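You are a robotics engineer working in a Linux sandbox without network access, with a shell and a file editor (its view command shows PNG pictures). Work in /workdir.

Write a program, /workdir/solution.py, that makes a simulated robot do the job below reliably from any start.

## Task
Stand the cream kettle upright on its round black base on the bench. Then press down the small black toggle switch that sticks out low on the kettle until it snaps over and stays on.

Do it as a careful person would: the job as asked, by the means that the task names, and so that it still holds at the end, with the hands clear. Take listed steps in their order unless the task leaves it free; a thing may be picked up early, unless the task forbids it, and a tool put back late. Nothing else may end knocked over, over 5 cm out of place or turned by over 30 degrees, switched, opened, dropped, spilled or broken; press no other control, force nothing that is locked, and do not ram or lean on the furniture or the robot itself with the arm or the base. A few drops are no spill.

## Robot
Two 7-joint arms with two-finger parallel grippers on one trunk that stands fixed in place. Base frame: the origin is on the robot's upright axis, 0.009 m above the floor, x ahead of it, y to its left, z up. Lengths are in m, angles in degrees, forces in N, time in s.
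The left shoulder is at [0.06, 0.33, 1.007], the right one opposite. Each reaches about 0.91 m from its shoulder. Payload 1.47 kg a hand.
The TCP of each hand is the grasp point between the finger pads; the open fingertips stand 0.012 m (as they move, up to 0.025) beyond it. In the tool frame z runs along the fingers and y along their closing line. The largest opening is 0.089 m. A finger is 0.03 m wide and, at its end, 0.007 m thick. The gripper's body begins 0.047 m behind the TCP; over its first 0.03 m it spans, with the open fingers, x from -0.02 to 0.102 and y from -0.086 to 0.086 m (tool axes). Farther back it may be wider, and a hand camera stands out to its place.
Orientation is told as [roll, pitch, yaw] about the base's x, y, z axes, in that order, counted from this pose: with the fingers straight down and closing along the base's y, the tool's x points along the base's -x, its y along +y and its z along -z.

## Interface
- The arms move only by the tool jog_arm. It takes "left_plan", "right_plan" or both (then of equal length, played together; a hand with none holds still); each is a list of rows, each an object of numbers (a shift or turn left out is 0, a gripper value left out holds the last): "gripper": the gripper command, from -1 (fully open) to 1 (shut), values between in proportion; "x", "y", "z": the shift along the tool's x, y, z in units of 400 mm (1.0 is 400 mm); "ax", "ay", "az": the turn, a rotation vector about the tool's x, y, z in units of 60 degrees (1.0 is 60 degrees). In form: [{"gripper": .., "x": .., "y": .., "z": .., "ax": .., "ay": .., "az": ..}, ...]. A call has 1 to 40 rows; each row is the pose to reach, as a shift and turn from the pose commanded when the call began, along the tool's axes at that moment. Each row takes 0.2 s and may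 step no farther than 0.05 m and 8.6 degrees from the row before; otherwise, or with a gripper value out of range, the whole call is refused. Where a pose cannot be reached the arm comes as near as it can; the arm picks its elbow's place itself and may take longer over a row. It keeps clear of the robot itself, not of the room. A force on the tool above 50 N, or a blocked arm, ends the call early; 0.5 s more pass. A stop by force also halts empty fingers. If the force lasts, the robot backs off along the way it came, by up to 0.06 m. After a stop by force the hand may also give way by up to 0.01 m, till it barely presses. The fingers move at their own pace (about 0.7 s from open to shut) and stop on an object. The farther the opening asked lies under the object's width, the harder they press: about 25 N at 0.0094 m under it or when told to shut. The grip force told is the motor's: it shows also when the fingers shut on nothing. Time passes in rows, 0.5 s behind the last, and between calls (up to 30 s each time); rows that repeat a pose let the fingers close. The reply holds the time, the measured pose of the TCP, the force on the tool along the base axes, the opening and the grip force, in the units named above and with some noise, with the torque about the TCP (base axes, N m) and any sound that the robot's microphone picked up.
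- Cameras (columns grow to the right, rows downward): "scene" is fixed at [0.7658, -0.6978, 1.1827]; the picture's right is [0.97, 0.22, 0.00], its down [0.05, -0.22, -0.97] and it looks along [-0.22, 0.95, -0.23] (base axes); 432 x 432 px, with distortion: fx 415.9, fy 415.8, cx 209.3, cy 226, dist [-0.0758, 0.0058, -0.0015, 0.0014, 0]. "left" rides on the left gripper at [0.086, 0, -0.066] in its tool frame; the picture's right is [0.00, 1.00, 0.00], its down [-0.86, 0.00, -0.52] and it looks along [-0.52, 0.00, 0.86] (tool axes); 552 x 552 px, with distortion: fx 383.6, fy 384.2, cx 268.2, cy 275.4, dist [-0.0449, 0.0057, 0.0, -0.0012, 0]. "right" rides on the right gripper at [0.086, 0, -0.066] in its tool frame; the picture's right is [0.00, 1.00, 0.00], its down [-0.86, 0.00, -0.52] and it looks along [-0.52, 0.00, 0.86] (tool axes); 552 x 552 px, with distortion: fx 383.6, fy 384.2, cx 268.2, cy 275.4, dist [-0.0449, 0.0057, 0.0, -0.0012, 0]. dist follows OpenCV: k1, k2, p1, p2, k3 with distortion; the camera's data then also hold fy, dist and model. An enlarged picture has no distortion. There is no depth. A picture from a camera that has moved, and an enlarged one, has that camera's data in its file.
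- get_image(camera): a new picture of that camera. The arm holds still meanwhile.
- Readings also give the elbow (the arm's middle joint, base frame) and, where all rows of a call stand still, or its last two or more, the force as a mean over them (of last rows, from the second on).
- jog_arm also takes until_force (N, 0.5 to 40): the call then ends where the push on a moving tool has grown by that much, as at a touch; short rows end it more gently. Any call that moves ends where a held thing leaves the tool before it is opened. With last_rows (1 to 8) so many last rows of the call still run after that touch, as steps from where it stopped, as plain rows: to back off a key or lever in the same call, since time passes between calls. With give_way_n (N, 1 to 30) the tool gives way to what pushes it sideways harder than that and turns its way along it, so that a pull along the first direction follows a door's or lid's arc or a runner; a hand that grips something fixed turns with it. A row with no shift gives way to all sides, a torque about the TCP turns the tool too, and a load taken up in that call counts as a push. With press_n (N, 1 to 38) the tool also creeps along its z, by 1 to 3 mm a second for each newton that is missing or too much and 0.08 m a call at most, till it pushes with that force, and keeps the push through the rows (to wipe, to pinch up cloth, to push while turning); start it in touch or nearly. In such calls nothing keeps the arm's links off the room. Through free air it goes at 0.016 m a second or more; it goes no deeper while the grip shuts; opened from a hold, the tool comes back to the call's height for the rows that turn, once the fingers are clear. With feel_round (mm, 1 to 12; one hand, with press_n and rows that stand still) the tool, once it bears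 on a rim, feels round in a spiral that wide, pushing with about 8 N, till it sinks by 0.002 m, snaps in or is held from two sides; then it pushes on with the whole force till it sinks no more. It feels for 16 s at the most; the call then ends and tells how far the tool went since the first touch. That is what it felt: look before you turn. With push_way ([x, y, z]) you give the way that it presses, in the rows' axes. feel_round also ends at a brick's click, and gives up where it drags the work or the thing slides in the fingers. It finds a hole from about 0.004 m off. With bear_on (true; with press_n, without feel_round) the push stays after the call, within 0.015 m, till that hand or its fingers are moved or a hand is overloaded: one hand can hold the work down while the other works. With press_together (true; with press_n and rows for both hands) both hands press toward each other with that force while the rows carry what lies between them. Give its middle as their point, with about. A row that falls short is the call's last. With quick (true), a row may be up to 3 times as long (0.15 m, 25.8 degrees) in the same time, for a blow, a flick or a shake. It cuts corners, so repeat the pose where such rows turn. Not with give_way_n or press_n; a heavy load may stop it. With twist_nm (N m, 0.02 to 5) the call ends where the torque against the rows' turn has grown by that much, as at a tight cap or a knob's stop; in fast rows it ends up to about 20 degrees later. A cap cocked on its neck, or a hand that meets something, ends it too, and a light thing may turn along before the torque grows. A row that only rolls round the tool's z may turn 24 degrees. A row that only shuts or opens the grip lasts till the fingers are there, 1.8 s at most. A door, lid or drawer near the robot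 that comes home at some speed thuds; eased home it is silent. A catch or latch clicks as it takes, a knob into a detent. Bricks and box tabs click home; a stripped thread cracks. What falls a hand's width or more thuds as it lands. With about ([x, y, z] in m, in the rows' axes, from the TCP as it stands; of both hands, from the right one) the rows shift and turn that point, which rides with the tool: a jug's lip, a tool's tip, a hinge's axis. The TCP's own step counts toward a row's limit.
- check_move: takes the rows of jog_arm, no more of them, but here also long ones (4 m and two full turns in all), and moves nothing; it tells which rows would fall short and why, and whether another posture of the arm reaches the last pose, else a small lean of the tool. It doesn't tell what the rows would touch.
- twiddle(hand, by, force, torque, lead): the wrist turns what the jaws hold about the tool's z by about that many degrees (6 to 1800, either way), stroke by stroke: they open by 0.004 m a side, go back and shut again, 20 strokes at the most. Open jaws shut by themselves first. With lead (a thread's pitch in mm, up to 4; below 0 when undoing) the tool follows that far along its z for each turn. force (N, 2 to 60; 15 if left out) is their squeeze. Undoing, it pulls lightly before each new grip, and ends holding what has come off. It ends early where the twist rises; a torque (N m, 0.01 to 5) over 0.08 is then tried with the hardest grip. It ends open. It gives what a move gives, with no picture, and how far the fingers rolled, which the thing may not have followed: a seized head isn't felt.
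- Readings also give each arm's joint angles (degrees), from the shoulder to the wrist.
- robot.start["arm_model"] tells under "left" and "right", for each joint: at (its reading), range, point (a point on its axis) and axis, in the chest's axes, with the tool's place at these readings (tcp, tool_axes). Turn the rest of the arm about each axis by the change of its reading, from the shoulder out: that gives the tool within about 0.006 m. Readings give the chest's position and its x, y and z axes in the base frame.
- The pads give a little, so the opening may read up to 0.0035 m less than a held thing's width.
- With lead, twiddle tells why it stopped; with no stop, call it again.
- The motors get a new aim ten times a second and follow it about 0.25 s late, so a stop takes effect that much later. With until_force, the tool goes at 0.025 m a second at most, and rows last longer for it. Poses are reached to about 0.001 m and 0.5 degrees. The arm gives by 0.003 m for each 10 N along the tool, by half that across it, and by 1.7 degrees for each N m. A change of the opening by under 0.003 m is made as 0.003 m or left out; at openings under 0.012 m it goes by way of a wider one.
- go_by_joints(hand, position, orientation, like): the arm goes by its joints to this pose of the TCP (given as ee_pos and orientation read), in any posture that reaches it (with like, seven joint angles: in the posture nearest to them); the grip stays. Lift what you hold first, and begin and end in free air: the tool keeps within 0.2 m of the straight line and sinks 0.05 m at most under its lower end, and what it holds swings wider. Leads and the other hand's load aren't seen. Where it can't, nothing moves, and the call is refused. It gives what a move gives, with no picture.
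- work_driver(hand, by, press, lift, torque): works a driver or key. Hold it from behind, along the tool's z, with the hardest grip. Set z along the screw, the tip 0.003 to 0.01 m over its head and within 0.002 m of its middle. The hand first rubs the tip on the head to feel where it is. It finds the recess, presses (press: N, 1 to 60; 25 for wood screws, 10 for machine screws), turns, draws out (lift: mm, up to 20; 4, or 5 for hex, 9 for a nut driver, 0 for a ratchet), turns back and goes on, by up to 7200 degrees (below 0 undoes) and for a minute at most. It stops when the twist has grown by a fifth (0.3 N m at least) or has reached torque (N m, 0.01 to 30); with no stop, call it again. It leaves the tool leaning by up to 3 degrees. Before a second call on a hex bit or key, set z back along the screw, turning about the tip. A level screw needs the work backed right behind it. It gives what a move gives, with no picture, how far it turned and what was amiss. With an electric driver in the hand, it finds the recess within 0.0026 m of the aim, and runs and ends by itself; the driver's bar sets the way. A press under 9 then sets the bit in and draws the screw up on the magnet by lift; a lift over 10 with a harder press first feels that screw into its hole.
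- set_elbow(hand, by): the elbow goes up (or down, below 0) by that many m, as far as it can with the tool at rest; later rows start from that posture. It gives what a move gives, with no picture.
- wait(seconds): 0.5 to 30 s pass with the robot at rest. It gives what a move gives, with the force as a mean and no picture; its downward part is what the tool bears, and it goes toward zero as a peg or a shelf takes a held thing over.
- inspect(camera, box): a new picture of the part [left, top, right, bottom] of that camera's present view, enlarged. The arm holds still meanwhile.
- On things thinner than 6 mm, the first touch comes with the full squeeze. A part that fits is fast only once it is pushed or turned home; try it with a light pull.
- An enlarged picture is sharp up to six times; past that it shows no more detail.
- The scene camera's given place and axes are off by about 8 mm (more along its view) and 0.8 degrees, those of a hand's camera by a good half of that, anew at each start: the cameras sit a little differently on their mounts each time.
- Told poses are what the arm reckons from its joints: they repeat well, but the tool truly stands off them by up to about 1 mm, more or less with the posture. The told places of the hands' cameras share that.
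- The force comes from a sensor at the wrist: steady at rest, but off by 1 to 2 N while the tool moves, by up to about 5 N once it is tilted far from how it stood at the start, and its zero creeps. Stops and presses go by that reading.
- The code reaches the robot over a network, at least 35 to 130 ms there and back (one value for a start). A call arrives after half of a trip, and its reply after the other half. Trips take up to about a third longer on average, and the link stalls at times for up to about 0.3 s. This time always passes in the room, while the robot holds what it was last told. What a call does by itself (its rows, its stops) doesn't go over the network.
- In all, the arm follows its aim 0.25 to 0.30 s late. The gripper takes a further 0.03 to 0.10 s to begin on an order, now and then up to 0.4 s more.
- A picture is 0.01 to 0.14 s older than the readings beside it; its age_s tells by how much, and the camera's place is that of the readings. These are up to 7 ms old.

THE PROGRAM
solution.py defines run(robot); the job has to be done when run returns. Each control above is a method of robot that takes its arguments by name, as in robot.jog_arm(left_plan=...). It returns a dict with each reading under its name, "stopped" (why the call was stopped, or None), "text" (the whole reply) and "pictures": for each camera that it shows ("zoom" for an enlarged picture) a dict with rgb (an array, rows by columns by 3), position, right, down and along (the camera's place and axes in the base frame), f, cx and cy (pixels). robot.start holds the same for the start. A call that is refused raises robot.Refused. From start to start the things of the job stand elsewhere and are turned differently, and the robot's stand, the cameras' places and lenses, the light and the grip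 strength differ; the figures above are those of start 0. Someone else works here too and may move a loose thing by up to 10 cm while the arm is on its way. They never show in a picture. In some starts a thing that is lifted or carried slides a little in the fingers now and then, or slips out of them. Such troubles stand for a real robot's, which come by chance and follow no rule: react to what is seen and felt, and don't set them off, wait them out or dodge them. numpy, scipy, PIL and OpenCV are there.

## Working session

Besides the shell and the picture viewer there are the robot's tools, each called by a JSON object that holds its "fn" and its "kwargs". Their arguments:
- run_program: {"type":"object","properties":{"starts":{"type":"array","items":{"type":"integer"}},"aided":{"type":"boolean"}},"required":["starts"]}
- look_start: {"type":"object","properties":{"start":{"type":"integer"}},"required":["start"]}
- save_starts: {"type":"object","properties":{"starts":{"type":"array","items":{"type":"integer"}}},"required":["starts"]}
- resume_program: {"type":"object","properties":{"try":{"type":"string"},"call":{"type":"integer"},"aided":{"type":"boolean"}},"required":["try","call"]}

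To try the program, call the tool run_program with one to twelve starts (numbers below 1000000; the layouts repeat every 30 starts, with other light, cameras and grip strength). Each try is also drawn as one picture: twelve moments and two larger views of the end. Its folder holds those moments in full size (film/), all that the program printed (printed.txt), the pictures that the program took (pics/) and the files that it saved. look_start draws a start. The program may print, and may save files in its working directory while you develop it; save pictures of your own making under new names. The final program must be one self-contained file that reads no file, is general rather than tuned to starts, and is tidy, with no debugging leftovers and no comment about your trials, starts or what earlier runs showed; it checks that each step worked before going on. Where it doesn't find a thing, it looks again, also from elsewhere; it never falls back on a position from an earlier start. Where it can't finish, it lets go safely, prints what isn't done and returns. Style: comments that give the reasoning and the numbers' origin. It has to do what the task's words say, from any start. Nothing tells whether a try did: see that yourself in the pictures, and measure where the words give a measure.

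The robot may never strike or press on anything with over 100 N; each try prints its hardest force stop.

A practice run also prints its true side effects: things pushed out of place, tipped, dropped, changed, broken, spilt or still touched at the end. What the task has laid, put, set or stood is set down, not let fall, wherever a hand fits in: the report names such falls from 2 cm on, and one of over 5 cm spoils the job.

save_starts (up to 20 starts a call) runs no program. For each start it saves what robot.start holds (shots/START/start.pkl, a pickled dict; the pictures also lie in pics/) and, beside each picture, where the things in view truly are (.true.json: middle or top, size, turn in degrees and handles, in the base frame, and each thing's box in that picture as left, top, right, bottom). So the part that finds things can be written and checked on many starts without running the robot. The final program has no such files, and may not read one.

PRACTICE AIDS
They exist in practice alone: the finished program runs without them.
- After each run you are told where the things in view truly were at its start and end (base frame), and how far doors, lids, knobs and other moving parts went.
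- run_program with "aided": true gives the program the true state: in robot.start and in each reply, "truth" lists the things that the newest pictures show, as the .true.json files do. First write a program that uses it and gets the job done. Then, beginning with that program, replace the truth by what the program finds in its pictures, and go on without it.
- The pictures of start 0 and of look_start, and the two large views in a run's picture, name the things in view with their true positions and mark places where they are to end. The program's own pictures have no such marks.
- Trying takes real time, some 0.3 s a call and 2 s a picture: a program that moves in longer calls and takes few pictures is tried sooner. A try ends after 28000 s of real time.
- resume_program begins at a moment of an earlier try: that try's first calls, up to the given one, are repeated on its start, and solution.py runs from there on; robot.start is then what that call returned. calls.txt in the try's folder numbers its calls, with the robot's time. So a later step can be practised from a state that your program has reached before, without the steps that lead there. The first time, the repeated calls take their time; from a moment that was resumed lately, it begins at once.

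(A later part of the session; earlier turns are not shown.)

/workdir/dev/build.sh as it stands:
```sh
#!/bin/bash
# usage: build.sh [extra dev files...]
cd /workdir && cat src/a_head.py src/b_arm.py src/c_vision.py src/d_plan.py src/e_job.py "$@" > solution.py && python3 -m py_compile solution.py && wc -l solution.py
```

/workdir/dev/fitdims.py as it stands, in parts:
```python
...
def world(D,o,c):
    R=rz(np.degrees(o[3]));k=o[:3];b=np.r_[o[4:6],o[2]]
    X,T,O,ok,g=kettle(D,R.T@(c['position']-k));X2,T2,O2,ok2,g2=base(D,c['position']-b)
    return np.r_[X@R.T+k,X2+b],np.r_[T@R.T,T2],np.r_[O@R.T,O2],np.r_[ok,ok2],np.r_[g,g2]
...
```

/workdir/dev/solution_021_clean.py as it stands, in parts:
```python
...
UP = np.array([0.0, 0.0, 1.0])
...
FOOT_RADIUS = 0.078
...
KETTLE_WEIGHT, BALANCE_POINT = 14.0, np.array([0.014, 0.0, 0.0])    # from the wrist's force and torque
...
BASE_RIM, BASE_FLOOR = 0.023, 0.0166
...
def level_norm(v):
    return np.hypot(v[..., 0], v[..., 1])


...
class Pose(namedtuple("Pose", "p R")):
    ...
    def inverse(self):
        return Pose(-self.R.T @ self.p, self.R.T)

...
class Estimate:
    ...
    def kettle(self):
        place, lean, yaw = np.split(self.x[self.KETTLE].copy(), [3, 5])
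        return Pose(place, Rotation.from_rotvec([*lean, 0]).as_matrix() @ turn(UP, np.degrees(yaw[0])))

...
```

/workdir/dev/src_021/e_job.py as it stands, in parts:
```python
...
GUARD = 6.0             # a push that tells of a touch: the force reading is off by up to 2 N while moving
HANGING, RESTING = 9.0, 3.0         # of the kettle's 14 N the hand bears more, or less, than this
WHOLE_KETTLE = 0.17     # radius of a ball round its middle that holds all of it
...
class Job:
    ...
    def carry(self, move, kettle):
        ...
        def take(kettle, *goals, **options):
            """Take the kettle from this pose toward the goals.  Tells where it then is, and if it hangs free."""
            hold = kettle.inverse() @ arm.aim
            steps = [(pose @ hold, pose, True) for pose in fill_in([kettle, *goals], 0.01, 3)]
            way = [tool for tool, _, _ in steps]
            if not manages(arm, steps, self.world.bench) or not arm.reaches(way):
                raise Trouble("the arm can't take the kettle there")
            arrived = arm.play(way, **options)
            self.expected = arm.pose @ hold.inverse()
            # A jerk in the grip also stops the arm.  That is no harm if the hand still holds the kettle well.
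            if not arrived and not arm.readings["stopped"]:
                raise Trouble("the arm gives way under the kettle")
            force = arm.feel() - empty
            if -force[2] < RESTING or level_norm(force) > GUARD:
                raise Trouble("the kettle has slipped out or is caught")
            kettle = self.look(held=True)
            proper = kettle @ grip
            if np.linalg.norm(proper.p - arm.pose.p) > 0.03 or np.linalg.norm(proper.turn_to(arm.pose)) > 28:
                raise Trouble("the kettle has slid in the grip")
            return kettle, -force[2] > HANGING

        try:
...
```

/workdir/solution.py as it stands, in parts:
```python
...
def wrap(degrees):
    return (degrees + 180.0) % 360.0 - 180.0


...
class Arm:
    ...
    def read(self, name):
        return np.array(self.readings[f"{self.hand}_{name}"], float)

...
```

View /workdir/runs/024_start105017/film.png

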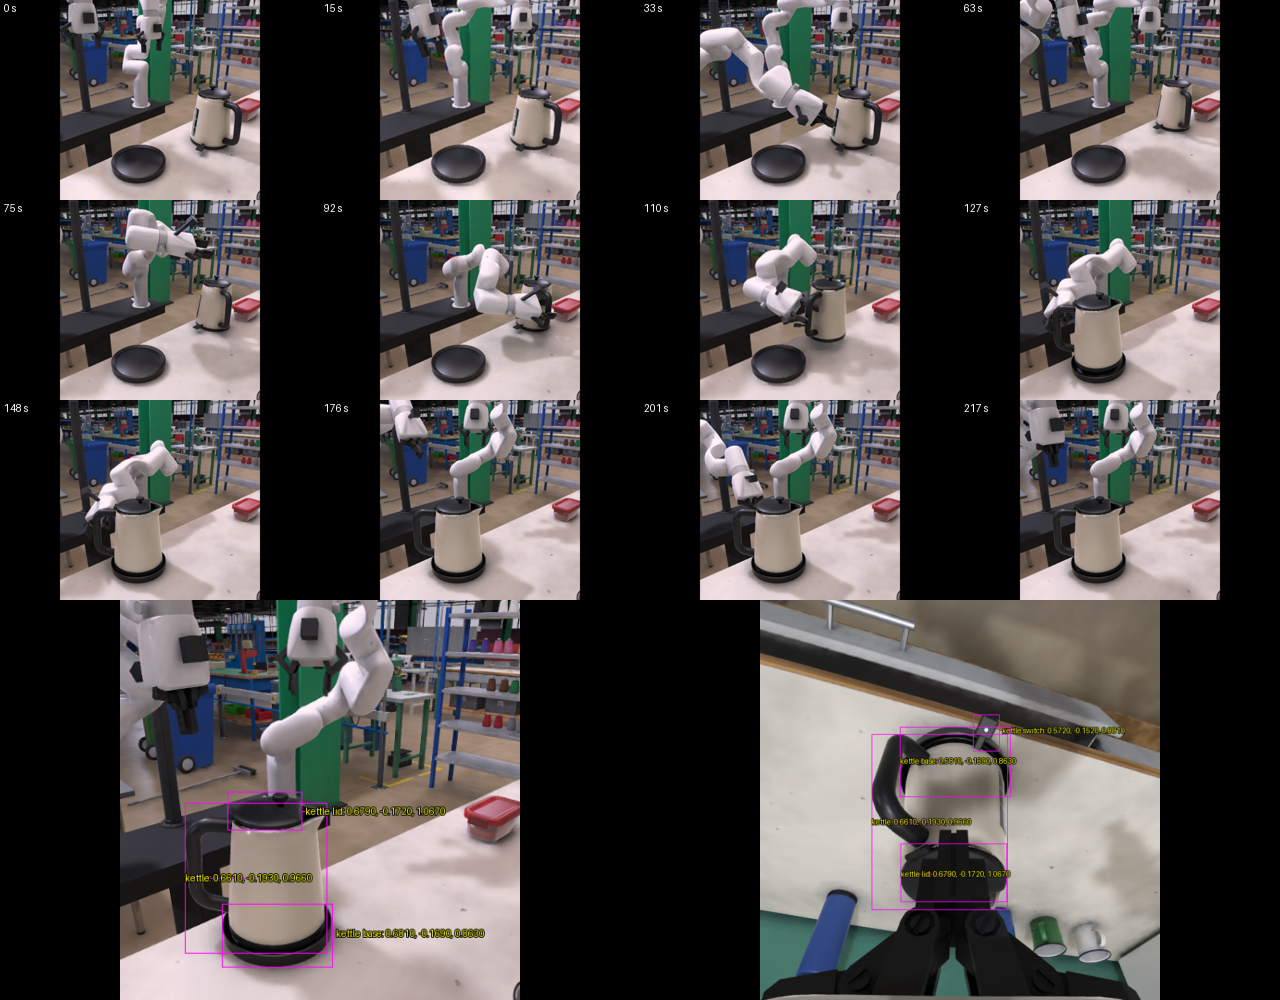

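View /workdir/runs/024_start990028/film.png

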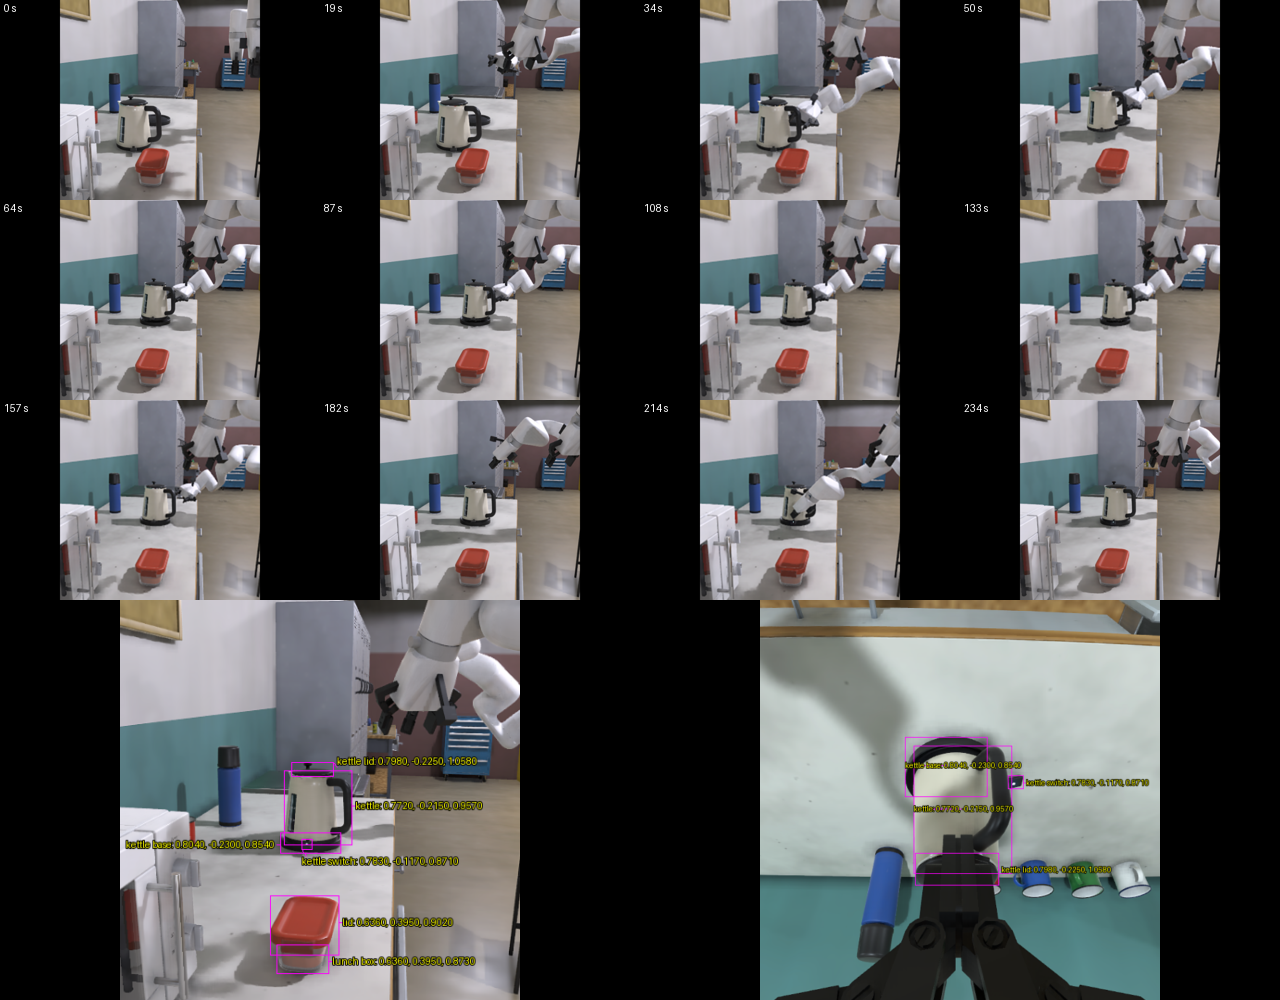

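```bash
cd /workdir && cp solution.py dev/solution_024_clean.py && rm -rf dev/src_024 && cp -r src dev/src_024 && awk '{printf "%s:%s ", $1, $4}' runs/024_start105017/calls.txt | cut -c1-2200; echo; python3 - <<'E'
import glob,re
# force differences while carrying, in logged runs
print(open('/workdir/dev/wrap.py').read()[:2500])
E
```

```text
1:go_by_joints 2:go_by_joints 3:get_image 4:get_image 5:get_image 6:inspect 7:inspect 8:inspect 9:go_by_joints 10:jog_arm 11:go_by_joints 12:get_image 13:get_image 14:get_image 15:inspect 16:inspect 17:jog_arm 18:get_image 19:get_image 20:get_image 21:inspect 22:inspect 23:jog_arm 24:jog_arm 25:jog_arm 26:jog_arm 27:go_by_joints 28:go_by_joints 29:get_image 30:get_image 31:get_image 32:inspect 33:inspect 34:go_by_joints 35:jog_arm 36:go_by_joints 37:get_image 38:get_image 39:get_image 40:inspect 41:inspect 42:jog_arm 43:get_image 44:get_image 45:get_image 46:inspect 47:inspect 48:wait 49:jog_arm 50:get_image 51:get_image 52:get_image 53:inspect 54:inspect 55:jog_arm 56:check_move 57:jog_arm 58:wait 59:get_image 60:get_image 61:get_image 62:inspect 63:inspect 64:check_move 65:jog_arm 66:wait 67:get_image 68:get_image 69:get_image 70:inspect 71:inspect 72:check_move 73:jog_arm 74:wait 75:get_image 76:get_image 77:get_image 78:inspect 79:inspect 80:check_move 81:jog_arm 82:wait 83:get_image 84:get_image 85:get_image 86:inspect 87:inspect 88:check_move 89:jog_arm 90:wait 91:wait 92:jog_arm 93:wait 94:jog_arm 95:wait 96:jog_arm 97:wait 98:jog_arm 99:wait 100:jog_arm 101:wait 102:jog_arm 103:get_image 104:get_image 105:get_image 106:inspect 107:inspect 108:jog_arm 109:jog_arm 110:go_by_joints 111:go_by_joints 112:get_image 113:get_image 114:get_image 115:inspect 116:inspect 117:inspect 118:go_by_joints 119:jog_arm 120:go_by_joints 121:get_image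 122:get_image 123:get_image 124:inspect 125:inspect 126:inspect 127:jog_arm 128:get_image 129:get_image 130:get_image 131:inspect 132:inspect 133:jog_arm 134:jog_arm 135:jog_arm 136:jog_arm 137:get_image 138:get_image 139:get_image 140:inspect 141:inspect 142:jog_arm 143:go_by_joints 144:go_by_joints 145:get_image 146:get_image 147:get_image 148:inspect 149:inspect 150:inspect 


# ======== DEV LOGGING ========
import time as _time
np.set_printoptions(precision=1, suppress=True, linewidth=250)
_LOG = open("log.txt", "w")
def _log(*a):
    print(*a, file=_LOG, flush=True)
class _Spy:
    def __init__(s, robot):
        s._r = robot; s.start = robot.start; s.Refused = robot.Refused; s.n = 0; s.T = {}; s.note(robot.start)
    def note(s, r):
        for t in r.get("truth") or []:
            s.T[t["name"] + ("_goal" if "top" in t else "")] = t
    def __getattr__(s, name):
        f = getattr(s._r, name)
        def call(**kw):
            s.n += 1
            try: r = f(**kw)
            except s.Refused as e:
                _log(f"  #{s.n} {name} REFUSED {e}"); raise
            s.note(r)
            if name == "check_move" and "every row" not in r["text"]: _log(f"  #{s.n} check_move", r["text"][:400].replace("\n", " "))
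            if name in ("jog_arm", "go_by_joints", "wait", "set_elbow"):
                h = kw.get("hand") or ("left" if "left_plan" in kw else "right" if "right_plan" in kw else s.h)
                s.h = h
                g = lambda k: r[h + "_" + k]
                opt = {k: v for k, v in kw.items() if k in ("until_force", "give_way_n")}
                snd = [l for l in r["text"].split("\n") if "sound" in l.lower() or "heard" in l.lower()]
                _log(f"  #{s.n} t{r['clock']} {name} {h} {len(kw.get(h+'_plan',[]))} {opt} p{g('ee_pos')} o{g('orientation')} F{g('contact_force')} T{g('torque')} w{g('width')} g{g('gripper_force')} q{np.round(g('joint angles')).astype(int).tolist()} {r['stopped'] or ''} {snd or ''}")
            return r
        return call
_play = Arm.play
def _play2(self, way, opening=None, **o):
    ok = _play(self, way, opening, **o)
    _log("      off", (self.pose.p - way[-1].p) * 1000, way[-1].turn_to(self.pose), "" if ok else "SHORT")
    return ok
Arm.play = _play2
_take = Job.take_in
def _take2(self, views, *a, **k):
    t = _time.process_time(); ok = _take(self, views, *a, **k); e = self.world; T = self.robot.T
    msg = f"LOOK #{self.robot.n} {len(views)}v {_time.process_time()-t:.1f}s {'ok' if ok else 'FAILED'} K{np.round(e.kettle.p*1000,1)} yaw {e.kettle.yaw:.1f} tilt {e.kettle.tilt:.1f} rel{(e.kettle.p-e.base)*1000} seated {self.seated} sup {[round(float(e.support(i)),2) for i in range(3)]} n{e.tested.sum(0).astype(int)}"
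    if "kettle" in T and "kettle base_goal" in T:
        k = T["kettle"]; c = np.array(k["centre"]) - e.kettle.R @ [0.0316, 0, 0.098]
        b = np.array
```

```bash
cd /workdir && cat > solution.py <<'E'
def run(robot):
    s = robot.start
    print({k: s[k] for k in ("clock", "left_ee_pos", "left_orientation", "left_contact_force", "left_torque", "left_width", "left_gripper_force", "stopped")})
E
grep -h " wait " runs/01[345]_*/log.txt | python3 -c "
import sys,re,numpy as np
F=np.array([eval(re.search(r' F(\[.*?\])',l).group(1)) for l in sys.stdin])
h=F[F[:,2]<-9]; print(len(h), 'level force while hanging: pct', np.percentile(np.hypot(h[:,0],h[:,1]),[50,90,99,100]).round(1))"
```

```text
225 level force while hanging: pct [0.7 2.1 4.6 6.2]
```

{"fn": "resume_program", "kwargs": {"try": "024_start105017", "call": 48}}

```text
start 105017: the program ran to its end; ended at 87 s after 0 calls; force stops 0; side effects: none; picture: runs/025_start105017/film.png
truly, at the start (base frame, m): kettle middle [0.778, 0.133, 0.95], turned -13.0 degrees; kettle base top [0.681, -0.169, 0.869], turned 4.0 degrees; kettle switch middle [0.779, 0.034, 0.874], turned to -0.0 degrees (shut 0.0, open 14.0); kettle lid middle [0.751, 0.14, 1.051], turned to -0.0 degrees (shut 0.0, open 82.0)
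truly, at the end (base frame, m): kettle middle [0.705, 0.249, 0.95], turned -34.0 degrees; kettle base top [0.681, -0.169, 0.869], turned 4.0 degrees; kettle switch middle [0.672, 0.155, 0.874], turned to 0.0 degrees (shut 0.0, open 14.0); kettle lid middle [0.682, 0.265, 1.051], turned to -0.0 degrees (shut 0.0, open 82.0); kettle base middle [0.681, -0.169, 0.863], turned -176.0 degrees; lid middle [0.742, 0.466, 0.911], turned -91.0 degrees; lunch box middle [0.742, 0.466, 0.882], turned -91.0 degrees; enamel mug middle [1.086, 0.048, 0.892], turned -111.0 degrees; enamel mug middle [1.09, 0.199, 0.892], turned -141.0 degrees; enamel mug middle [1.083, -0.101, 0.892], turned -81.0 degrees; enamel mug middle [1.093, 0.349, 0.892], turned -171.0 degrees
truly, parts that move: kettle switch turns from 0 (shut) to 14 (open) degrees: -0 at the start, -0 to -0 on the way, 0 at the end; kettle lid turns from 0 (shut) to 82 (open) degrees: -0 at the start, -0 to -0 on the way, -0 at the end
{'clock': 87.4, 'left_ee_pos': [0.7358, 0.1307, 0.9945], 'left_orientation': [-68.9, 61.2, 165.2], 'left_contact_force': [-3.9, 0.1, 2.7], 'left_torque': [-0.32, 0.12, -0.51], 'left_width': 0.06, 'left_gripper_force': 0.0, 'stopped': None}
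```

{"fn": "resume_program", "kwargs": {"try": "024_start105017", "call": 82}}

```text
start 105017: the program ran to its end; ended at 126 s after 0 calls; force stops 0; side effects: kettle is still touched; picture: runs/026_start105017/film.png
truly, at the start (base frame, m): kettle middle [0.778, 0.133, 0.95], turned -13.0 degrees; kettle base top [0.681, -0.169, 0.869], turned 4.0 degrees; kettle switch middle [0.779, 0.034, 0.874], turned to -0.0 degrees (shut 0.0, open 14.0); kettle lid middle [0.751, 0.14, 1.051], turned to -0.0 degrees (shut 0.0, open 82.0)
truly, at the end (base frame, m): kettle middle [0.652, -0.184, 0.98], turned -122.0 degrees; kettle switch middle [0.561, -0.152, 0.901], turned to 0.0 degrees (shut 0.0, open 14.0); kettle lid middle [0.664, -0.162, 1.082], turned to -0.0 degrees (shut 0.0, open 82.0); kettle base middle [0.681, -0.169, 0.863], turned -176.0 degrees; tea bench right drawer middle [0.676, -0.363, 0.711], slid to 0.0517 (shut 0.0, open 0.37)
truly, parts that move: kettle switch turns from 0 (shut) to 14 (open) degrees: -0 at the start, -0 to -0 on the way, 0 at the end; kettle lid turns from 0 (shut) to 82 (open) degrees: -0 at the start, -0 to -0 on the way, -0 at the end; microwave timer dial turns from 0 (shut) to 300 (open) degrees: 0 at the start, 0 to 0 on the way, 0 at the end; microwave power dial turns from 0 (shut) to 180 (open) degrees: 180 at the start, 180 to 180 on the way, 180 at the end; tea bench right drawer slides from 0 (shut) to 370 (open) mm: 51.7 at the start, 51.7 to 51.7 on the way, 51.7 at the end
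{'clock': 126.4, 'left_ee_pos': [0.5995, -0.2579, 1.0125], 'left_orientation': [-76.0, 61.4, 64.6], 'left_contact_force': [2.5, -1.1, -15.6], 'left_torque': [-1.4, 0.71, -0.13], 'left_width': 0.0429, 'left_gripper_force': 23.8, 'stopped': None}
```

{"fn": "resume_program", "kwargs": {"try": "024_start105017", "call": 90}}

```text
start 105017: the program ran to its end; ended at 130 s after 0 calls; force stops 0; side effects: kettle is still touched; picture: runs/027_start105017/film.png
truly, at the start (base frame, m): kettle middle [0.778, 0.133, 0.95], turned -13.0 degrees; kettle base top [0.681, -0.169, 0.869], turned 4.0 degrees; kettle switch middle [0.779, 0.034, 0.874], turned to -0.0 degrees (shut 0.0, open 14.0); kettle lid middle [0.751, 0.14, 1.051], turned to -0.0 degrees (shut 0.0, open 82.0)
truly, at the end (base frame, m): kettle middle [0.654, -0.186, 0.979], turned -124.0 degrees; kettle switch middle [0.564, -0.153, 0.899], turned to 0.0 degrees (shut 0.0, open 14.0); kettle lid middle [0.666, -0.164, 1.081], turned to -0.0 degrees (shut 0.0, open 82.0); kettle base middle [0.681, -0.169, 0.863], turned -176.0 degrees; tea bench right drawer middle [0.676, -0.363, 0.711], slid to 0.0517 (shut 0.0, open 0.37)
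truly, parts that move: kettle switch turns from 0 (shut) to 14 (open) degrees: -0 at the start, -0 to -0 on the way, 0 at the end; kettle lid turns from 0 (shut) to 82 (open) degrees: -0 at the start, -0 to -0 on the way, -0 at the end; tea bench right drawer slides from 0 (shut) to 370 (open) mm: 51.7 at the start, 51.7 to 51.7 on the way, 51.7 at the end
{'clock': 130.3, 'left_ee_pos': [0.5996, -0.2583, 1.0114], 'left_orientation': [-77.5, 61.7, 61.2], 'left_contact_force': [1.9, -1.0, -16.0], 'left_torque': [-1.43, 0.69, -0.11], 'left_width': 0.0429, 'left_gripper_force': 23.8, 'stopped': None}
```

```bash
cd /workdir && dev/build.sh && cmp solution.py dev/solution_024_clean.py && echo restored
```

```text
1421 solution.py
restored
```

```bash
cd /workdir && python3 - <<'E'
import glob,re,numpy as np
np.set_printoptions(precision=1,suppress=True,linewidth=200)
for f in sorted(glob.glob('runs/01[345]_*/log.txt')):
    empty=None; seq=[]; out=[]
    for l in open(f):
        if ' wait ' in l:
            F=np.array(eval(re.search(r' F(\[.*?\])',l).group(1))); g=float(re.search(r' g([\d.]+)',l).group(1))
            if g<1:
                if seq: out.append((empty,seq))
                empty=F; seq=[]; pend=None
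            else: pend=F
        elif l.startswith('LOOK') and empty is not None and pend is not None:
            seq.append(pend-empty); pend=None
    if seq: out.append((empty,seq))
    for e,s in out:
        s=np.array(s); print(f[5:-8], 'empty',e,'z',-s[:,2],'level',np.hypot(s[:,0],s[:,1]))
E
```

```text
013_start1 empty [1.5 0.  0.6] z [14.  14.  13.7 13.9  2.8] level [0.1 0.1 0.2 0.1 2.2]
013_start10 empty [ 0.5 -2.3 -0.3] z [13.6 14.1 14.   2.9] level [0.2 0.3 0.5 2.1]
013_start11 empty [ 0.  -0.7  0.2] z [13.9 14.  14.  13.9 14.2  2.6] level [0.  0.  0.4 0.4 0.5 2.1]
013_start17 empty [-0.3  0.1 -0.4] z [13.8 13.8 13.4 13.2  0.7] level [0.4 0.1 0.4 0.4 2.9]
013_start2 empty [ 0.  -0.1  0.2] z [14.1 14.1 14.3 14.2  1.3] level [0.1 0.2 0.3 0.3 2.4]
013_start27 empty [-1.   0.2 -1. ] z [13.7 13.4 12.8 12.7  1. ] level [0.1 0.2 0.4 0.5 3.1]
013_start3 empty [ 0.2 -0.1  0.2] z [13.9 14.2 14.  13.8  1.8] level [0.3 0.  0.1 0.4 2.4]
013_start4 empty [0.6 0.2 0.4] z [13.8 14.   1.3] level [0.2 0.4 2.9]
013_start4 empty [0.9 0.6 0. ] z [14.  13.9 14.1 13.7  2.4] level [0.  0.5 0.3 0.3 2.9]
013_start4 empty [1.2 0.9 0.3] z [14.5 14.4 14.4 -0.5] level [0.2 0.6 0.4 2.7]
013_start5 empty [-0.3 -0.3  0.7] z [14.3 14.1 14.3 14.1 -0.8] level [0.2 0.3 0.4 0.4 2.1]
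013_start6 empty [2.2 0.4 0.2] z [13.7 13.5 13.6 -1.7] level [0.1 0.3 0.4 2.6]
013_start7 empty [-0.3 -0.4 -0.2] z [13.7 13.8 13.8  1.5] level [0.3 0.4 0.7 2.2]
013_start9 empty [-0.6  1.5 -0.3] z [13.8 13.8 13.7 13.7  1.8] level [0.2 0.2 0.1 0.1 3. ]
014_start30 empty [0.4 0.6 0. ] z [13.9 13.7 13.9 13.7  0.6] level [0.1 0.2 0.2 0.3 2.8]
014_start38 empty [-0.3  0.3 -1.4] z [13.3 13.  12.9 12.6 -1.1] level [0.3 0.2 0.1 0.4 2.5]
014_start42 empty [ 0.5 -0.8  0.2] z [14.1 14.1 14.1 14.2  1.4] level [0.1 0.5 0.7 0.7 2.4]
014_start43 empty [ 0.4 -0.1 -0.5] z [13.7 14.2 13.7 13.7  2.6] level [0.4 0.1 0.3 0.3 3. ]
014_start44 empty [-1.5 -0.6  1.8] z [14.1 13.9 14.5 14.4  2.5] level [0.1 0.5 0.4 0.5 2.1]
014_start45 empty [ 0.3  0.  -0.1] z [14.5 14.3 13.9 13.7 14.1  1.9] level [0.3 0.2 0.2 0.2 0.6 3.3]
014_start46 empty [ 1.3 -2.   3.9] z [13.9 13.9 13.9 13.9  0.5] level [0.4 0.2 0.5 0.3 1.9]
014_start48 empty [-0.2 -0.1  0.6] z [13.7 13.7 14.  13.8  2.2] level [0.2 0.4 0.4 0.1 3. ]
014_start49 empty [-0.3  6.   0.8] z [13.8 11.2  2.1] level [0.2 3.6 2.5]
014_start49 empty [0.3 0.2 0.6] z [14.1 13.8 13.9  1.9] level [0.2 0.2 0.7 2.7]
014_start50 empty [0.2 2.2 2.3] z [14.1 14.1 13.9 13.8  2.5] level [0.  0.3 0.5 0.3 1.9]
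014_start51 empty [ 0.  -0.2  0.2] z [14.1 14.  13.9 14.2 14.1 14.1  2.1] level [0.3 0.2 0.1 0.4 0.1 0.2 2.6]
014_start52 empty [ 0.2 -0.9  1. ] z [13.6 13.5 14.1 13.9  2.9] level [0.1 0.3 0.6 0.4 2.6]
015_start34 empty [-0.8  0.3  0.5] z [14.1 14.1  2.2] level [0.3 0.4 2.9]
015_start34 empty [-0.2  0.2 -0.6] z [14.  13.6 13.7 13.7  0.3] level [0.2 0.3 0.4 0.4 2.5]
015_start36 empty [-0.7  0.2  0.6] z [13.8 13.6 13.6 13.5  0.9] level [0.1 0.4 0.6 0.5 1.9]
015_start40 empty [-0.5  0.3  0. ] z [13.9 14.  13.9  1.3] level [0.3 0.2 0.4 2.8]
015_start41 empty [-0.6 -0.8  0.4] z [13.9 13.6 13.4 13.5 13.4 13.2 13.3 13.2 13.3  0.9] level [0.3 0.4 0.  0.1 0.1 0.1 0.1 0.1 0.2 2.5]
015_start47 empty [ 0.1  0.3 -0.3] z [13.6 13.3 13.4 13.3 -0. ] level [0.3 0.2 0.1 0.2 2.6]
015_start53 empty [-0.3 -0.3  0.1] z [14.2 13.5 13.4 -1.4] level [0.7 0.6 0.4 2. ]
015_start54 empty [-0.3 -0.6  1.1] z [13.5 13.9 13.7 13.5  0.3] level [0.3 0.6 0.3 0.5 3.4]
015_start55 empty [ 0.7 -0.4  2.8] z [13.8 14.1 14.3 14.3  1.3] level [0.3 0.1 0.1 0.1 2.3]
015_start56 empty [-0.3 -0.8 -0.3] z [14.  14.4 14.1 14.3 -0.2] level [0.3 0.4 0.8 0.2 3. ]
015_start57 empty [-0.3 -0.3  0.1] z [14.  13.6 14.2 13.8 11. ] level [0.2 0.1 0.2 0.2 0.7]
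015_start58 empty [-2.  -0.4 -4. ] z [13.7 14.  14.2 14.3  1.9] level [0.4 0.3 0.2 0.  2.8]
015_start59 empty [0.1 0.7 2.2] z [14.1 14.  13.7 13.8 -0. ] level [0.5 0.4 0.1 0.4 2.7]
```

```bash
cd /workdir && python3 - <<'E'
p='src/e_job.py'; s=open(p).read()
def rep(old,new):
    global s
    assert s.count(old)==1, old
    s=s.replace(old,new)
rep("""HANGING, RESTING = 9.0, 3.0 ""","""CAUGHT = 10.0           # after a turn of the hand, since the reading is then off by up to 5 N either way
HANGING, RESTING = 9.0, 3.0 """)
rep("""CAUGHT = 10.0           # after a turn of the hand, since the reading is then off by up to 5 N either way
""","""CAUGHT = 10.0           # the same across a wide turn of the hand, at each end of which it is off by up to 5 N
""")
rep("""            hold = kettle.inverse() @ arm.aim
""","""            nonlocal empty
            hold = kettle.inverse() @ arm.aim
""")
rep("level_norm(force) > GUARD:","level_norm(force) > CAUGHT:")
rep("""            return kettle, -force[2] > HANGING
""","""            lowest = kettle.p[2] - FOOT_RADIUS * np.sin(np.radians(kettle.tilt))
            aloft = lowest > self.world.bench + BASE_RIM + 0.003
            if aloft:                       # the hand bears the whole weight, so the rest is the reading's error
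                empty = empty + force + KETTLE_WEIGHT * UP
            return kettle, aloft or -force[2] > HANGING
""")
open(p,'w').write(s)
E
dev/build.sh && awk 'length>120' solution.py | wc -l && diff dev/solution_024_clean.py solution.py
```

```text
1427 solution.py
0
1137a1138
> CAUGHT = 10.0           # the same across a wide turn of the hand, at each end of which it is off by up to 5 N
1262a1264
>             nonlocal empty
1274c1276
<             if -force[2] < RESTING or level_norm(force) > GUARD:
---
>             if -force[2] < RESTING or level_norm(force) > CAUGHT:
1280c1282,1286
<             return kettle, -force[2] > HANGING
---
>             lowest = kettle.p[2] - FOOT_RADIUS * np.sin(np.radians(kettle.tilt))
>             aloft = lowest > self.world.bench + BASE_RIM + 0.003
>             if aloft:                       # the hand bears the whole weight, so the rest is the reading's error
>                 empty = empty + force + KETTLE_WEIGHT * UP
>             return kettle, aloft or -force[2] > HANGING
```

{"fn": "run_program", "kwargs": {"starts": [105017,195017,225017,255019,285019,315008,345011,375018,405021,435027,465004,495028], "aided": false}}

```text
start 105017: the program ran to its end; ended at 208 s after 143 calls; force stops 0; side effects: none; picture: runs/028_start105017/film.png
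truly, at the start (base frame, m): kettle middle [0.778, 0.133, 0.95], turned -13.0 degrees; kettle base top [0.681, -0.169, 0.869], turned 4.0 degrees; kettle switch middle [0.779, 0.034, 0.874], turned to -0.0 degrees (shut 0.0, open 14.0); kettle lid middle [0.751, 0.14, 1.051], turned to -0.0 degrees (shut 0.0, open 82.0)
truly, at the end (base frame, m): kettle middle [0.66, -0.194, 0.966], turned -130.0 degrees; kettle switch middle [0.572, -0.151, 0.881], turned to 14.0 degrees (shut 0.0, open 14.0); kettle lid middle [0.678, -0.173, 1.067], turned to -0.0 degrees (shut 0.0, open 82.0); kettle base middle [0.681, -0.169, 0.863], turned -176.0 degrees
truly, parts that move: kettle switch turns from 0 (shut) to 14 (open) degrees: -0 at the start, -0 to 14 on the way, 14 at the end; kettle lid turns from 0 (shut) to 82 (open) degrees: -0 at the start, -0 to -0 on the way, -0 at the end; microwave timer dial turns from 0 (shut) to 300 (open) degrees: 0 at the start, 0 to 0 on the way, 0 at the end; microwave power dial turns from 0 (shut) to 180 (open) degrees: 180 at the start, 180 to 180 on the way, 180 at the end; tea bench right drawer slides from 0 (shut) to 370 (open) mm: 51.7 at the start, 51.7 to 51.7 on the way, 51.7 at the end
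Done: the kettle stands on its base and its switch is on.

start 195017: the program ran to its end; ended at 198 s after 151 calls; force stops 0; side effects: none; picture: runs/028_start195017/film.png
truly, at the start (base frame, m): kettle middle [0.778, 0.133, 0.95], turned -13.0 degrees; kettle base top [0.681, -0.169, 0.869], turned 4.0 degrees; kettle switch middle [0.779, 0.034, 0.874], turned to -0.0 degrees (shut 0.0, open 14.0)
truly, at the end (base frame, m): kettle middle [0.665, -0.196, 0.966], turned -119.0 degrees; kettle switch middle [0.57, -0.169, 0.881], turned to 14.0 degrees (shut 0.0, open 14.0); kettle lid middle [0.679, -0.172, 1.067], turned to -0.0 degrees (shut 0.0, open 82.0); kettle base middle [0.681, -0.169, 0.863], turned -176.0 degrees
truly, parts that move: kettle switch turns from 0 (shut) to 14 (open) degrees: -0 at the start, -0 to 14 on the way, 14 at the end; kettle lid turns from 0 (shut) to 82 (open) degrees: -0 at the start, -0 to -0 on the way, -0 at the end; tea bench right drawer slides from 0 (shut) to 370 (open) mm: 51.7 at the start, 51.7 to 51.7 on the way, 51.7 at the end
Done: the kettle stands on its base and its switch is on.

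start 225017: the program ran to its end; ended at 209 s after 151 calls; force stops 0; side effects: none; picture: runs/028_start225017/film.png
truly, at the start (base frame, m): kettle middle [0.778, 0.133, 0.95], turned -13.0 degrees; kettle base top [0.681, -0.169, 0.869], turned 4.0 degrees; kettle switch middle [0.779, 0.034, 0.874], turned to -0.0 degrees (shut 0.0, open 14.0); kettle lid middle [0.751, 0.14, 1.051], turned to -0.0 degrees (shut 0.0, open 82.0)
truly, at the end (base frame, m): kettle middle [0.662, -0.192, 0.966], turned -130.0 degrees; kettle switch middle [0.574, -0.148, 0.881], turned to 14.0 degrees (shut 0.0, open 14.0); kettle lid middle [0.68, -0.171, 1.067], turned to -0.0 degrees (shut 0.0, open 82.0); kettle base middle [0.681, -0.169, 0.863], turned -176.0 degrees
truly, parts that move: kettle switch turns from 0 (shut) to 14 (open) degrees: -0 at the start, -0 to 14 on the way, 14 at the end; kettle lid turns from 0 (shut) to 82 (open) degrees: -0 at the start, -0 to -0 on the way, -0 at the end; tea bench right drawer slides from 0 (shut) to 370 (open) mm: 51.7 at the start, 51.7 to 51.7 on the way, 51.7 at the end
Done: the kettle stands on its base and its switch is on.

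start 255019: the program ran to its end; ended at 247 s after 179 calls; force stops 0; side effects: none; picture: runs/028_start255019/film.png
truly, at the start (base frame, m): kettle middle [0.711, 0.253, 0.948], turned 37.0 degrees; kettle base top [0.787, -0.116, 0.866], turned -143.0 degrees; kettle switch middle [0.789, 0.191, 0.872], turned to -0.0 degrees (shut 0.0, open 14.0); kettle lid middle [0.688, 0.236, 1.049], turned to -0.0 degrees (shut 0.0, open 82.0)
truly, at the end (base frame, m): kettle middle [0.761, -0.1, 0.964], turned 151.0 degrees; kettle switch middle [0.787, -0.006, 0.878], turned to 14.0 degrees (shut 0.0, open 14.0); kettle lid middle [0.785, -0.115, 1.065], turned to -0.0 degrees (shut 0.0, open 82.0); kettle base middle [0.787, -0.116, 0.861], turned 37.0 degrees
truly, parts that move: kettle switch turns from 0 (shut) to 14 (open) degrees: -0 at the start, -0 to 14 on the way, 14 at the end; kettle lid turns from 0 (shut) to 82 (open) degrees: -0 at the start, -0 to -0 on the way, -0 at the end; microwave power dial turns from 0 (shut) to 180 (open) degrees: 180 at the start, 180 to 180 on the way, 180 at the end; microwave timer dial turns from 0 (shut) to 300 (open) degrees: 0 at the start, 0 to 0 on the way, 0 at the end; tea bench left drawer slides from 0 (shut) to 370 (open) mm: 50.4 at the start, 50.4 to 50.4 on the way, 50.4 at the end; tea bench right drawer slides from 0 (shut) to 370 (open) mm: 0 at the start, 0 to 0 on the way, 0 at the end
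Done: the kettle stands on its base and its switch is on.

start 285019: the program ran to its end; ended at 243 s after 180 calls; force stops 0; side effects: none; picture: runs/028_start285019/film.png
truly, at the start (base frame, m): kettle middle [0.711, 0.253, 0.948], turned 37.0 degrees; kettle base top [0.787, -0.116, 0.866], turned -143.0 degrees; kettle switch middle [0.789, 0.191, 0.872], turned to -0.0 degrees (shut 0.0, open 14.0); kettle lid middle [0.688, 0.236, 1.049], turned to -0.0 degrees (shut 0.0, open 82.0)
truly, at the end (base frame, m): kettle middle [0.758, -0.1, 0.964], turned 151.0 degrees; kettle switch middle [0.784, -0.005, 0.878], turned to 14.0 degrees (shut 0.0, open 14.0); kettle lid middle [0.783, -0.114, 1.065], turned to -0.0 degrees (shut 0.0, open 82.0); kettle base middle [0.787, -0.116, 0.861], turned 37.0 degrees
truly, parts that move: kettle switch turns from 0 (shut) to 14 (open) degrees: -0 at the start, -0 to 14 on the way, 14 at the end; kettle lid turns from 0 (shut) to 82 (open) degrees: -0 at the start, -0 to -0 on the way, -0 at the end; microwave power dial turns from 0 (shut) to 180 (open) degrees: 180 at the start, 180 to 180 on the way, 180 at the end; microwave timer dial turns from 0 (shut) to 300 (open) degrees: 0 at the start, 0 to 0 on the way, 0 at the end; tea bench left drawer slides from 0 (shut) to 370 (open) mm: 50.4 at the start, 50.4 to 50.4 on the way, 50.4 at the end; tea bench right drawer slides from 0 (shut) to 370 (open) mm: 0 at the start, 0 to 0 on the way, 0 at the end
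Done: the kettle stands on its base and its switch is on.

start 315008: the program ran to its end; ended at 187 s after 127 calls; force stops 0; side effects: none; picture: runs/028_start315008/film.png
truly, at the start (base frame, m): kettle middle [0.7, -0.027, 0.945], turned 88.0 degrees; kettle base top [0.782, -0.354, 0.864], turned -96.0 degrees; kettle switch middle [0.797, -0.007, 0.87], turned to -0.0 degrees (shut 0.0, open 14.0); kettle lid middle [0.698, -0.055, 1.046], turned to -0.0 degrees (shut 0.0, open 82.0)
truly, at the end (base frame, m): kettle middle [0.762, -0.33, 0.961], turned 131.0 degrees; kettle switch middle [0.819, -0.249, 0.876], turned to 14.0 degrees (shut 0.0, open 14.0); kettle lid middle [0.78, -0.351, 1.062], turned to -0.0 degrees (shut 0.0, open 82.0); kettle base middle [0.782, -0.354, 0.859], turned 84.0 degrees
truly, parts that move: kettle switch turns from 0 (shut) to 14 (open) degrees: -0 at the start, -0 to 14 on the way, 14 at the end; kettle lid turns from 0 (shut) to 82 (open) degrees: -0 at the start, -0 to -0 on the way, -0 at the end; tea bench right drawer slides from 0 (shut) to 370 (open) mm: 69.3 at the start, 69.3 to 69.3 on the way, 69.3 at the end
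Done: the kettle stands on its base and its switch is on.

start 345011: the program ran to its end; ended at 212 s after 143 calls; force stops 0; side effects: none; picture: runs/028_start345011/film.png
truly, at the start (base frame, m): kettle middle [0.912, 0.166, 0.952], turned -85.0 degrees; kettle base top [0.716, -0.284, 0.87], turned -152.0 degrees; kettle switch middle [0.817, 0.134, 0.876], turned to -0.0 degrees (shut 0.0, open 14.0)
truly, at the end (base frame, m): kettle middle [0.702, -0.313, 0.968], turned -121.0 degrees; kettle switch middle [0.608, -0.284, 0.882], turned to 14.0 degrees (shut 0.0, open 14.0); kettle lid middle [0.717, -0.289, 1.069], turned to -0.0 degrees (shut 0.0, open 82.0); kettle base middle [0.716, -0.284, 0.865], turned 28.0 degrees
truly, parts that move: kettle switch turns from 0 (shut) to 14 (open) degrees: -0 at the start, -0 to 14 on the way, 14 at the end; kettle lid turns from 0 (shut) to 82 (open) degrees: -0 at the start, -0 to -0 on the way, -0 at the end; microwave power dial turns from 0 (shut) to 180 (open) degrees: 180 at the start, 180 to 180 on the way, 180 at the end; microwave timer dial turns from 0 (shut) to 300 (open) degrees: 0 at the start, 0 to 0 on the way, 0 at the end; tea bench left drawer slides from 0 (shut) to 370 (open) mm: 0 at the start, 0 to 0 on the way, 0 at the end; microwave door turns from 0 (shut) to 100 (open) degrees: 0 at the start, 0 to 0 on the way, 0 at the end; tea bench right drawer slides from 0 (shut) to 370 (open) mm: 50 at the start, 50 to 50 on the way, 50 at the end
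Done: the kettle stands on its base and its switch is on.

start 375018: the program ran to its end; ended at 154 s after 118 calls; force stops 0; side effects: none; picture: runs/028_start375018/film.png
truly, at the start (base frame, m): kettle middle [0.627, 0.256, 0.943], turned -74.0 degrees; kettle base top [0.849, -0.086, 0.862], turned -124.0 degrees; kettle switch middle [0.54, 0.207, 0.867], turned to -0.0 degrees (shut 0.0, open 14.0); kettle lid middle [0.62, 0.283, 1.044], turned to -0.0 degrees (shut 0.0, open 82.0); lid middle [0.674, 0.509, 0.905], turned -86.0 degrees
truly, at the end (base frame, m): kettle middle [0.833, -0.112, 0.959], turned -120.0 degrees; kettle switch middle [0.738, -0.085, 0.874], turned to 14.0 degrees (shut 0.0, open 14.0); kettle lid middle [0.847, -0.088, 1.06], turned to -0.0 degrees (shut 0.0, open 82.0)
truly, parts that move: kettle switch turns from 0 (shut) to 14 (open) degrees: -0 at the start, -0 to 14 on the way, 14 at the end; kettle lid turns from 0 (shut) to 82 (open) degrees: -0 at the start, -0 to -0 on the way, -0 at the end; tea bench right drawer slides from 0 (shut) to 370 (open) mm: 0 at the start, 0 to 0 on the way, 0 at the end
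Done: the kettle stands on its base and its switch is on.

start 405021: the program ran to its end; ended at 152 s after 119 calls; force stops 0; side effects: none; picture: runs/028_start405021/film.png
truly, at the start (base frame, m): kettle middle [0.7, 0.053, 0.949], turned -75.0 degrees; kettle base top [0.624, -0.229, 0.868], turned -160.0 degrees; kettle switch middle [0.612, 0.005, 0.873], turned to -0.0 degrees (shut 0.0, open 14.0); kettle lid middle [0.693, 0.08, 1.05], turned to -0.0 degrees (shut 0.0, open 82.0); kettle base middle [0.624, -0.229, 0.862], turned 20.0 degrees
truly, at the end (base frame, m): kettle middle [0.605, -0.251, 0.965], turned -129.0 degrees; kettle switch middle [0.515, -0.21, 0.88], turned to 14.0 degrees (shut 0.0, open 14.0); kettle lid middle [0.623, -0.229, 1.066], turned to -0.0 degrees (shut 0.0, open 82.0); kettle base middle [0.624, -0.229, 0.862], turned 20.0 degrees
truly, parts that move: kettle switch turns from 0 (shut) to 14 (open) degrees: -0 at the start, -0 to 14 on the way, 14 at the end; kettle lid turns from 0 (shut) to 82 (open) degrees: -0 at the start, -0 to -0 on the way, -0 at the end; tea bench right drawer slides from 0 (shut) to 370 (open) mm: 0 at the start, 0 to 0 on the way, 0 at the end
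Done: the kettle stands on its base and its switch is on.

start 435027: the program ran to its end; ended at 141 s after 117 calls; force stops 0; side effects: none; picture: runs/028_start435027/film.png
truly, at the start (base frame, m): kettle middle [0.742, -0.424, 0.943], turned 37.0 degrees; kettle base top [0.376, -0.657, 0.862], turned -146.0 degrees; kettle switch middle [0.819, -0.487, 0.867], turned to -0.0 degrees (shut 0.0, open 14.0)
truly, at the end (base frame, m): kettle middle [0.407, -0.661, 0.959], turned -11.0 degrees; kettle switch middle [0.412, -0.759, 0.874], turned to 14.0 degrees (shut 0.0, open 14.0); kettle lid middle [0.379, -0.655, 1.06], turned to -0.0 degrees (shut 0.0, open 82.0); kettle base middle [0.376, -0.657, 0.856], turned 34.0 degrees
truly, parts that move: kettle switch turns from 0 (shut) to 14 (open) degrees: -0 at the start, -0 to 14 on the way, 14 at the end; kettle lid turns from 0 (shut) to 82 (open) degrees: -0 at the start, -0 to -0 on the way, -0 at the end; microwave timer dial turns from 0 (shut) to 300 (open) degrees: 0 at the start, 0 to 0 on the way, 0 at the end; tea bench left drawer slides from 0 (shut) to 370 (open) mm: 0 at the start, 0 to 0 on the way, 0 at the end; tea bench right drawer slides from 0 (shut) to 370 (open) mm: 0 at the start, 0 to 0 on the way, 0 at the end
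Done: the kettle stands on its base and its switch is on.

start 465004: the program ran to its end; ended at 219 s after 173 calls; force stops 0; side effects: none; picture: runs/028_start465004/film.png
truly, at the start (base frame, m): kettle middle [0.87, 0.172, 0.951], turned -101.0 degrees; kettle base top [0.912, -0.205, 0.87], turned -85.0 degrees; kettle switch middle [0.77, 0.166, 0.875], turned to -0.0 degrees (shut 0.0, open 14.0)
truly, at the end (base frame, m): kettle middle [0.895, -0.231, 0.967], turned -120.0 degrees; kettle switch middle [0.801, -0.204, 0.882], turned to 14.0 degrees (shut 0.0, open 14.0); kettle lid middle [0.91, -0.207, 1.068], turned to -0.0 degrees (shut 0.0, open 82.0)
truly, parts that move: kettle switch turns from 0 (shut) to 14 (open) degrees: -0 at the start, -0 to 14 on the way, 14 at the end; kettle lid turns from 0 (shut) to 82 (open) degrees: -0 at the start, -0 to -0 on the way, -0 at the end; tea bench right drawer slides from 0 (shut) to 370 (open) mm: 69.8 at the start, 69.8 to 69.8 on the way, 69.8 at the end
Done: the kettle stands on its base and its switch is on.

start 495028: the program ran to its end; ended at 172 s after 119 calls; force stops 0; side effects: none; picture: runs/028_start495028/film.png
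truly, at the start (base frame, m): kettle middle [0.769, 0.15, 0.941], turned 170.0 degrees; kettle base top [0.804, -0.23, 0.859], turned -104.0 degrees; kettle switch middle [0.762, 0.249, 0.865], turned to -0.0 degrees (shut 0.0, open 14.0); lid middle [0.636, 0.395, 0.902], turned -84.0 degrees
truly, at the end (base frame, m): kettle middle [0.775, -0.221, 0.957], turned 159.0 degrees; kettle switch middle [0.787, -0.123, 0.871], turned to 14.0 degrees (shut 0.0, open 14.0); kettle lid middle [0.801, -0.231, 1.058], turned to -0.0 degrees (shut 0.0, open 82.0); lid middle [0.636, 0.395, 0.902], turned -84.0 degrees; kettle base middle [0.804, -0.23, 0.854], turned 76.0 degrees
truly, parts that move: kettle switch turns from 0 (shut) to 14 (open) degrees: -0 at the start, -0 to 14 on the way, 14 at the end; kettle lid turns from 0 (shut) to 82 (open) degrees: -0 at the start, -0 to -0 on the way, -0 at the end; microwave power dial turns from 0 (shut) to 180 (open) degrees: 180 at the start, 180 to 180 on the way, 180 at the end; microwave timer dial turns from 0 (shut) to 300 (open) degrees: 0 at the start, 0 to 0 on the way, 0 at the end; tea bench left drawer slides from 0 (shut) to 370 (open) mm: 38 at the start, 38 to 38 on the way, 38 at the end; tea bench right drawer slides from 0 (shut) to 370 (open) mm: 0 at the start, 0 to 0 on the way, 0 at the end
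Done: the kettle stands on its base and its switch is on.
```

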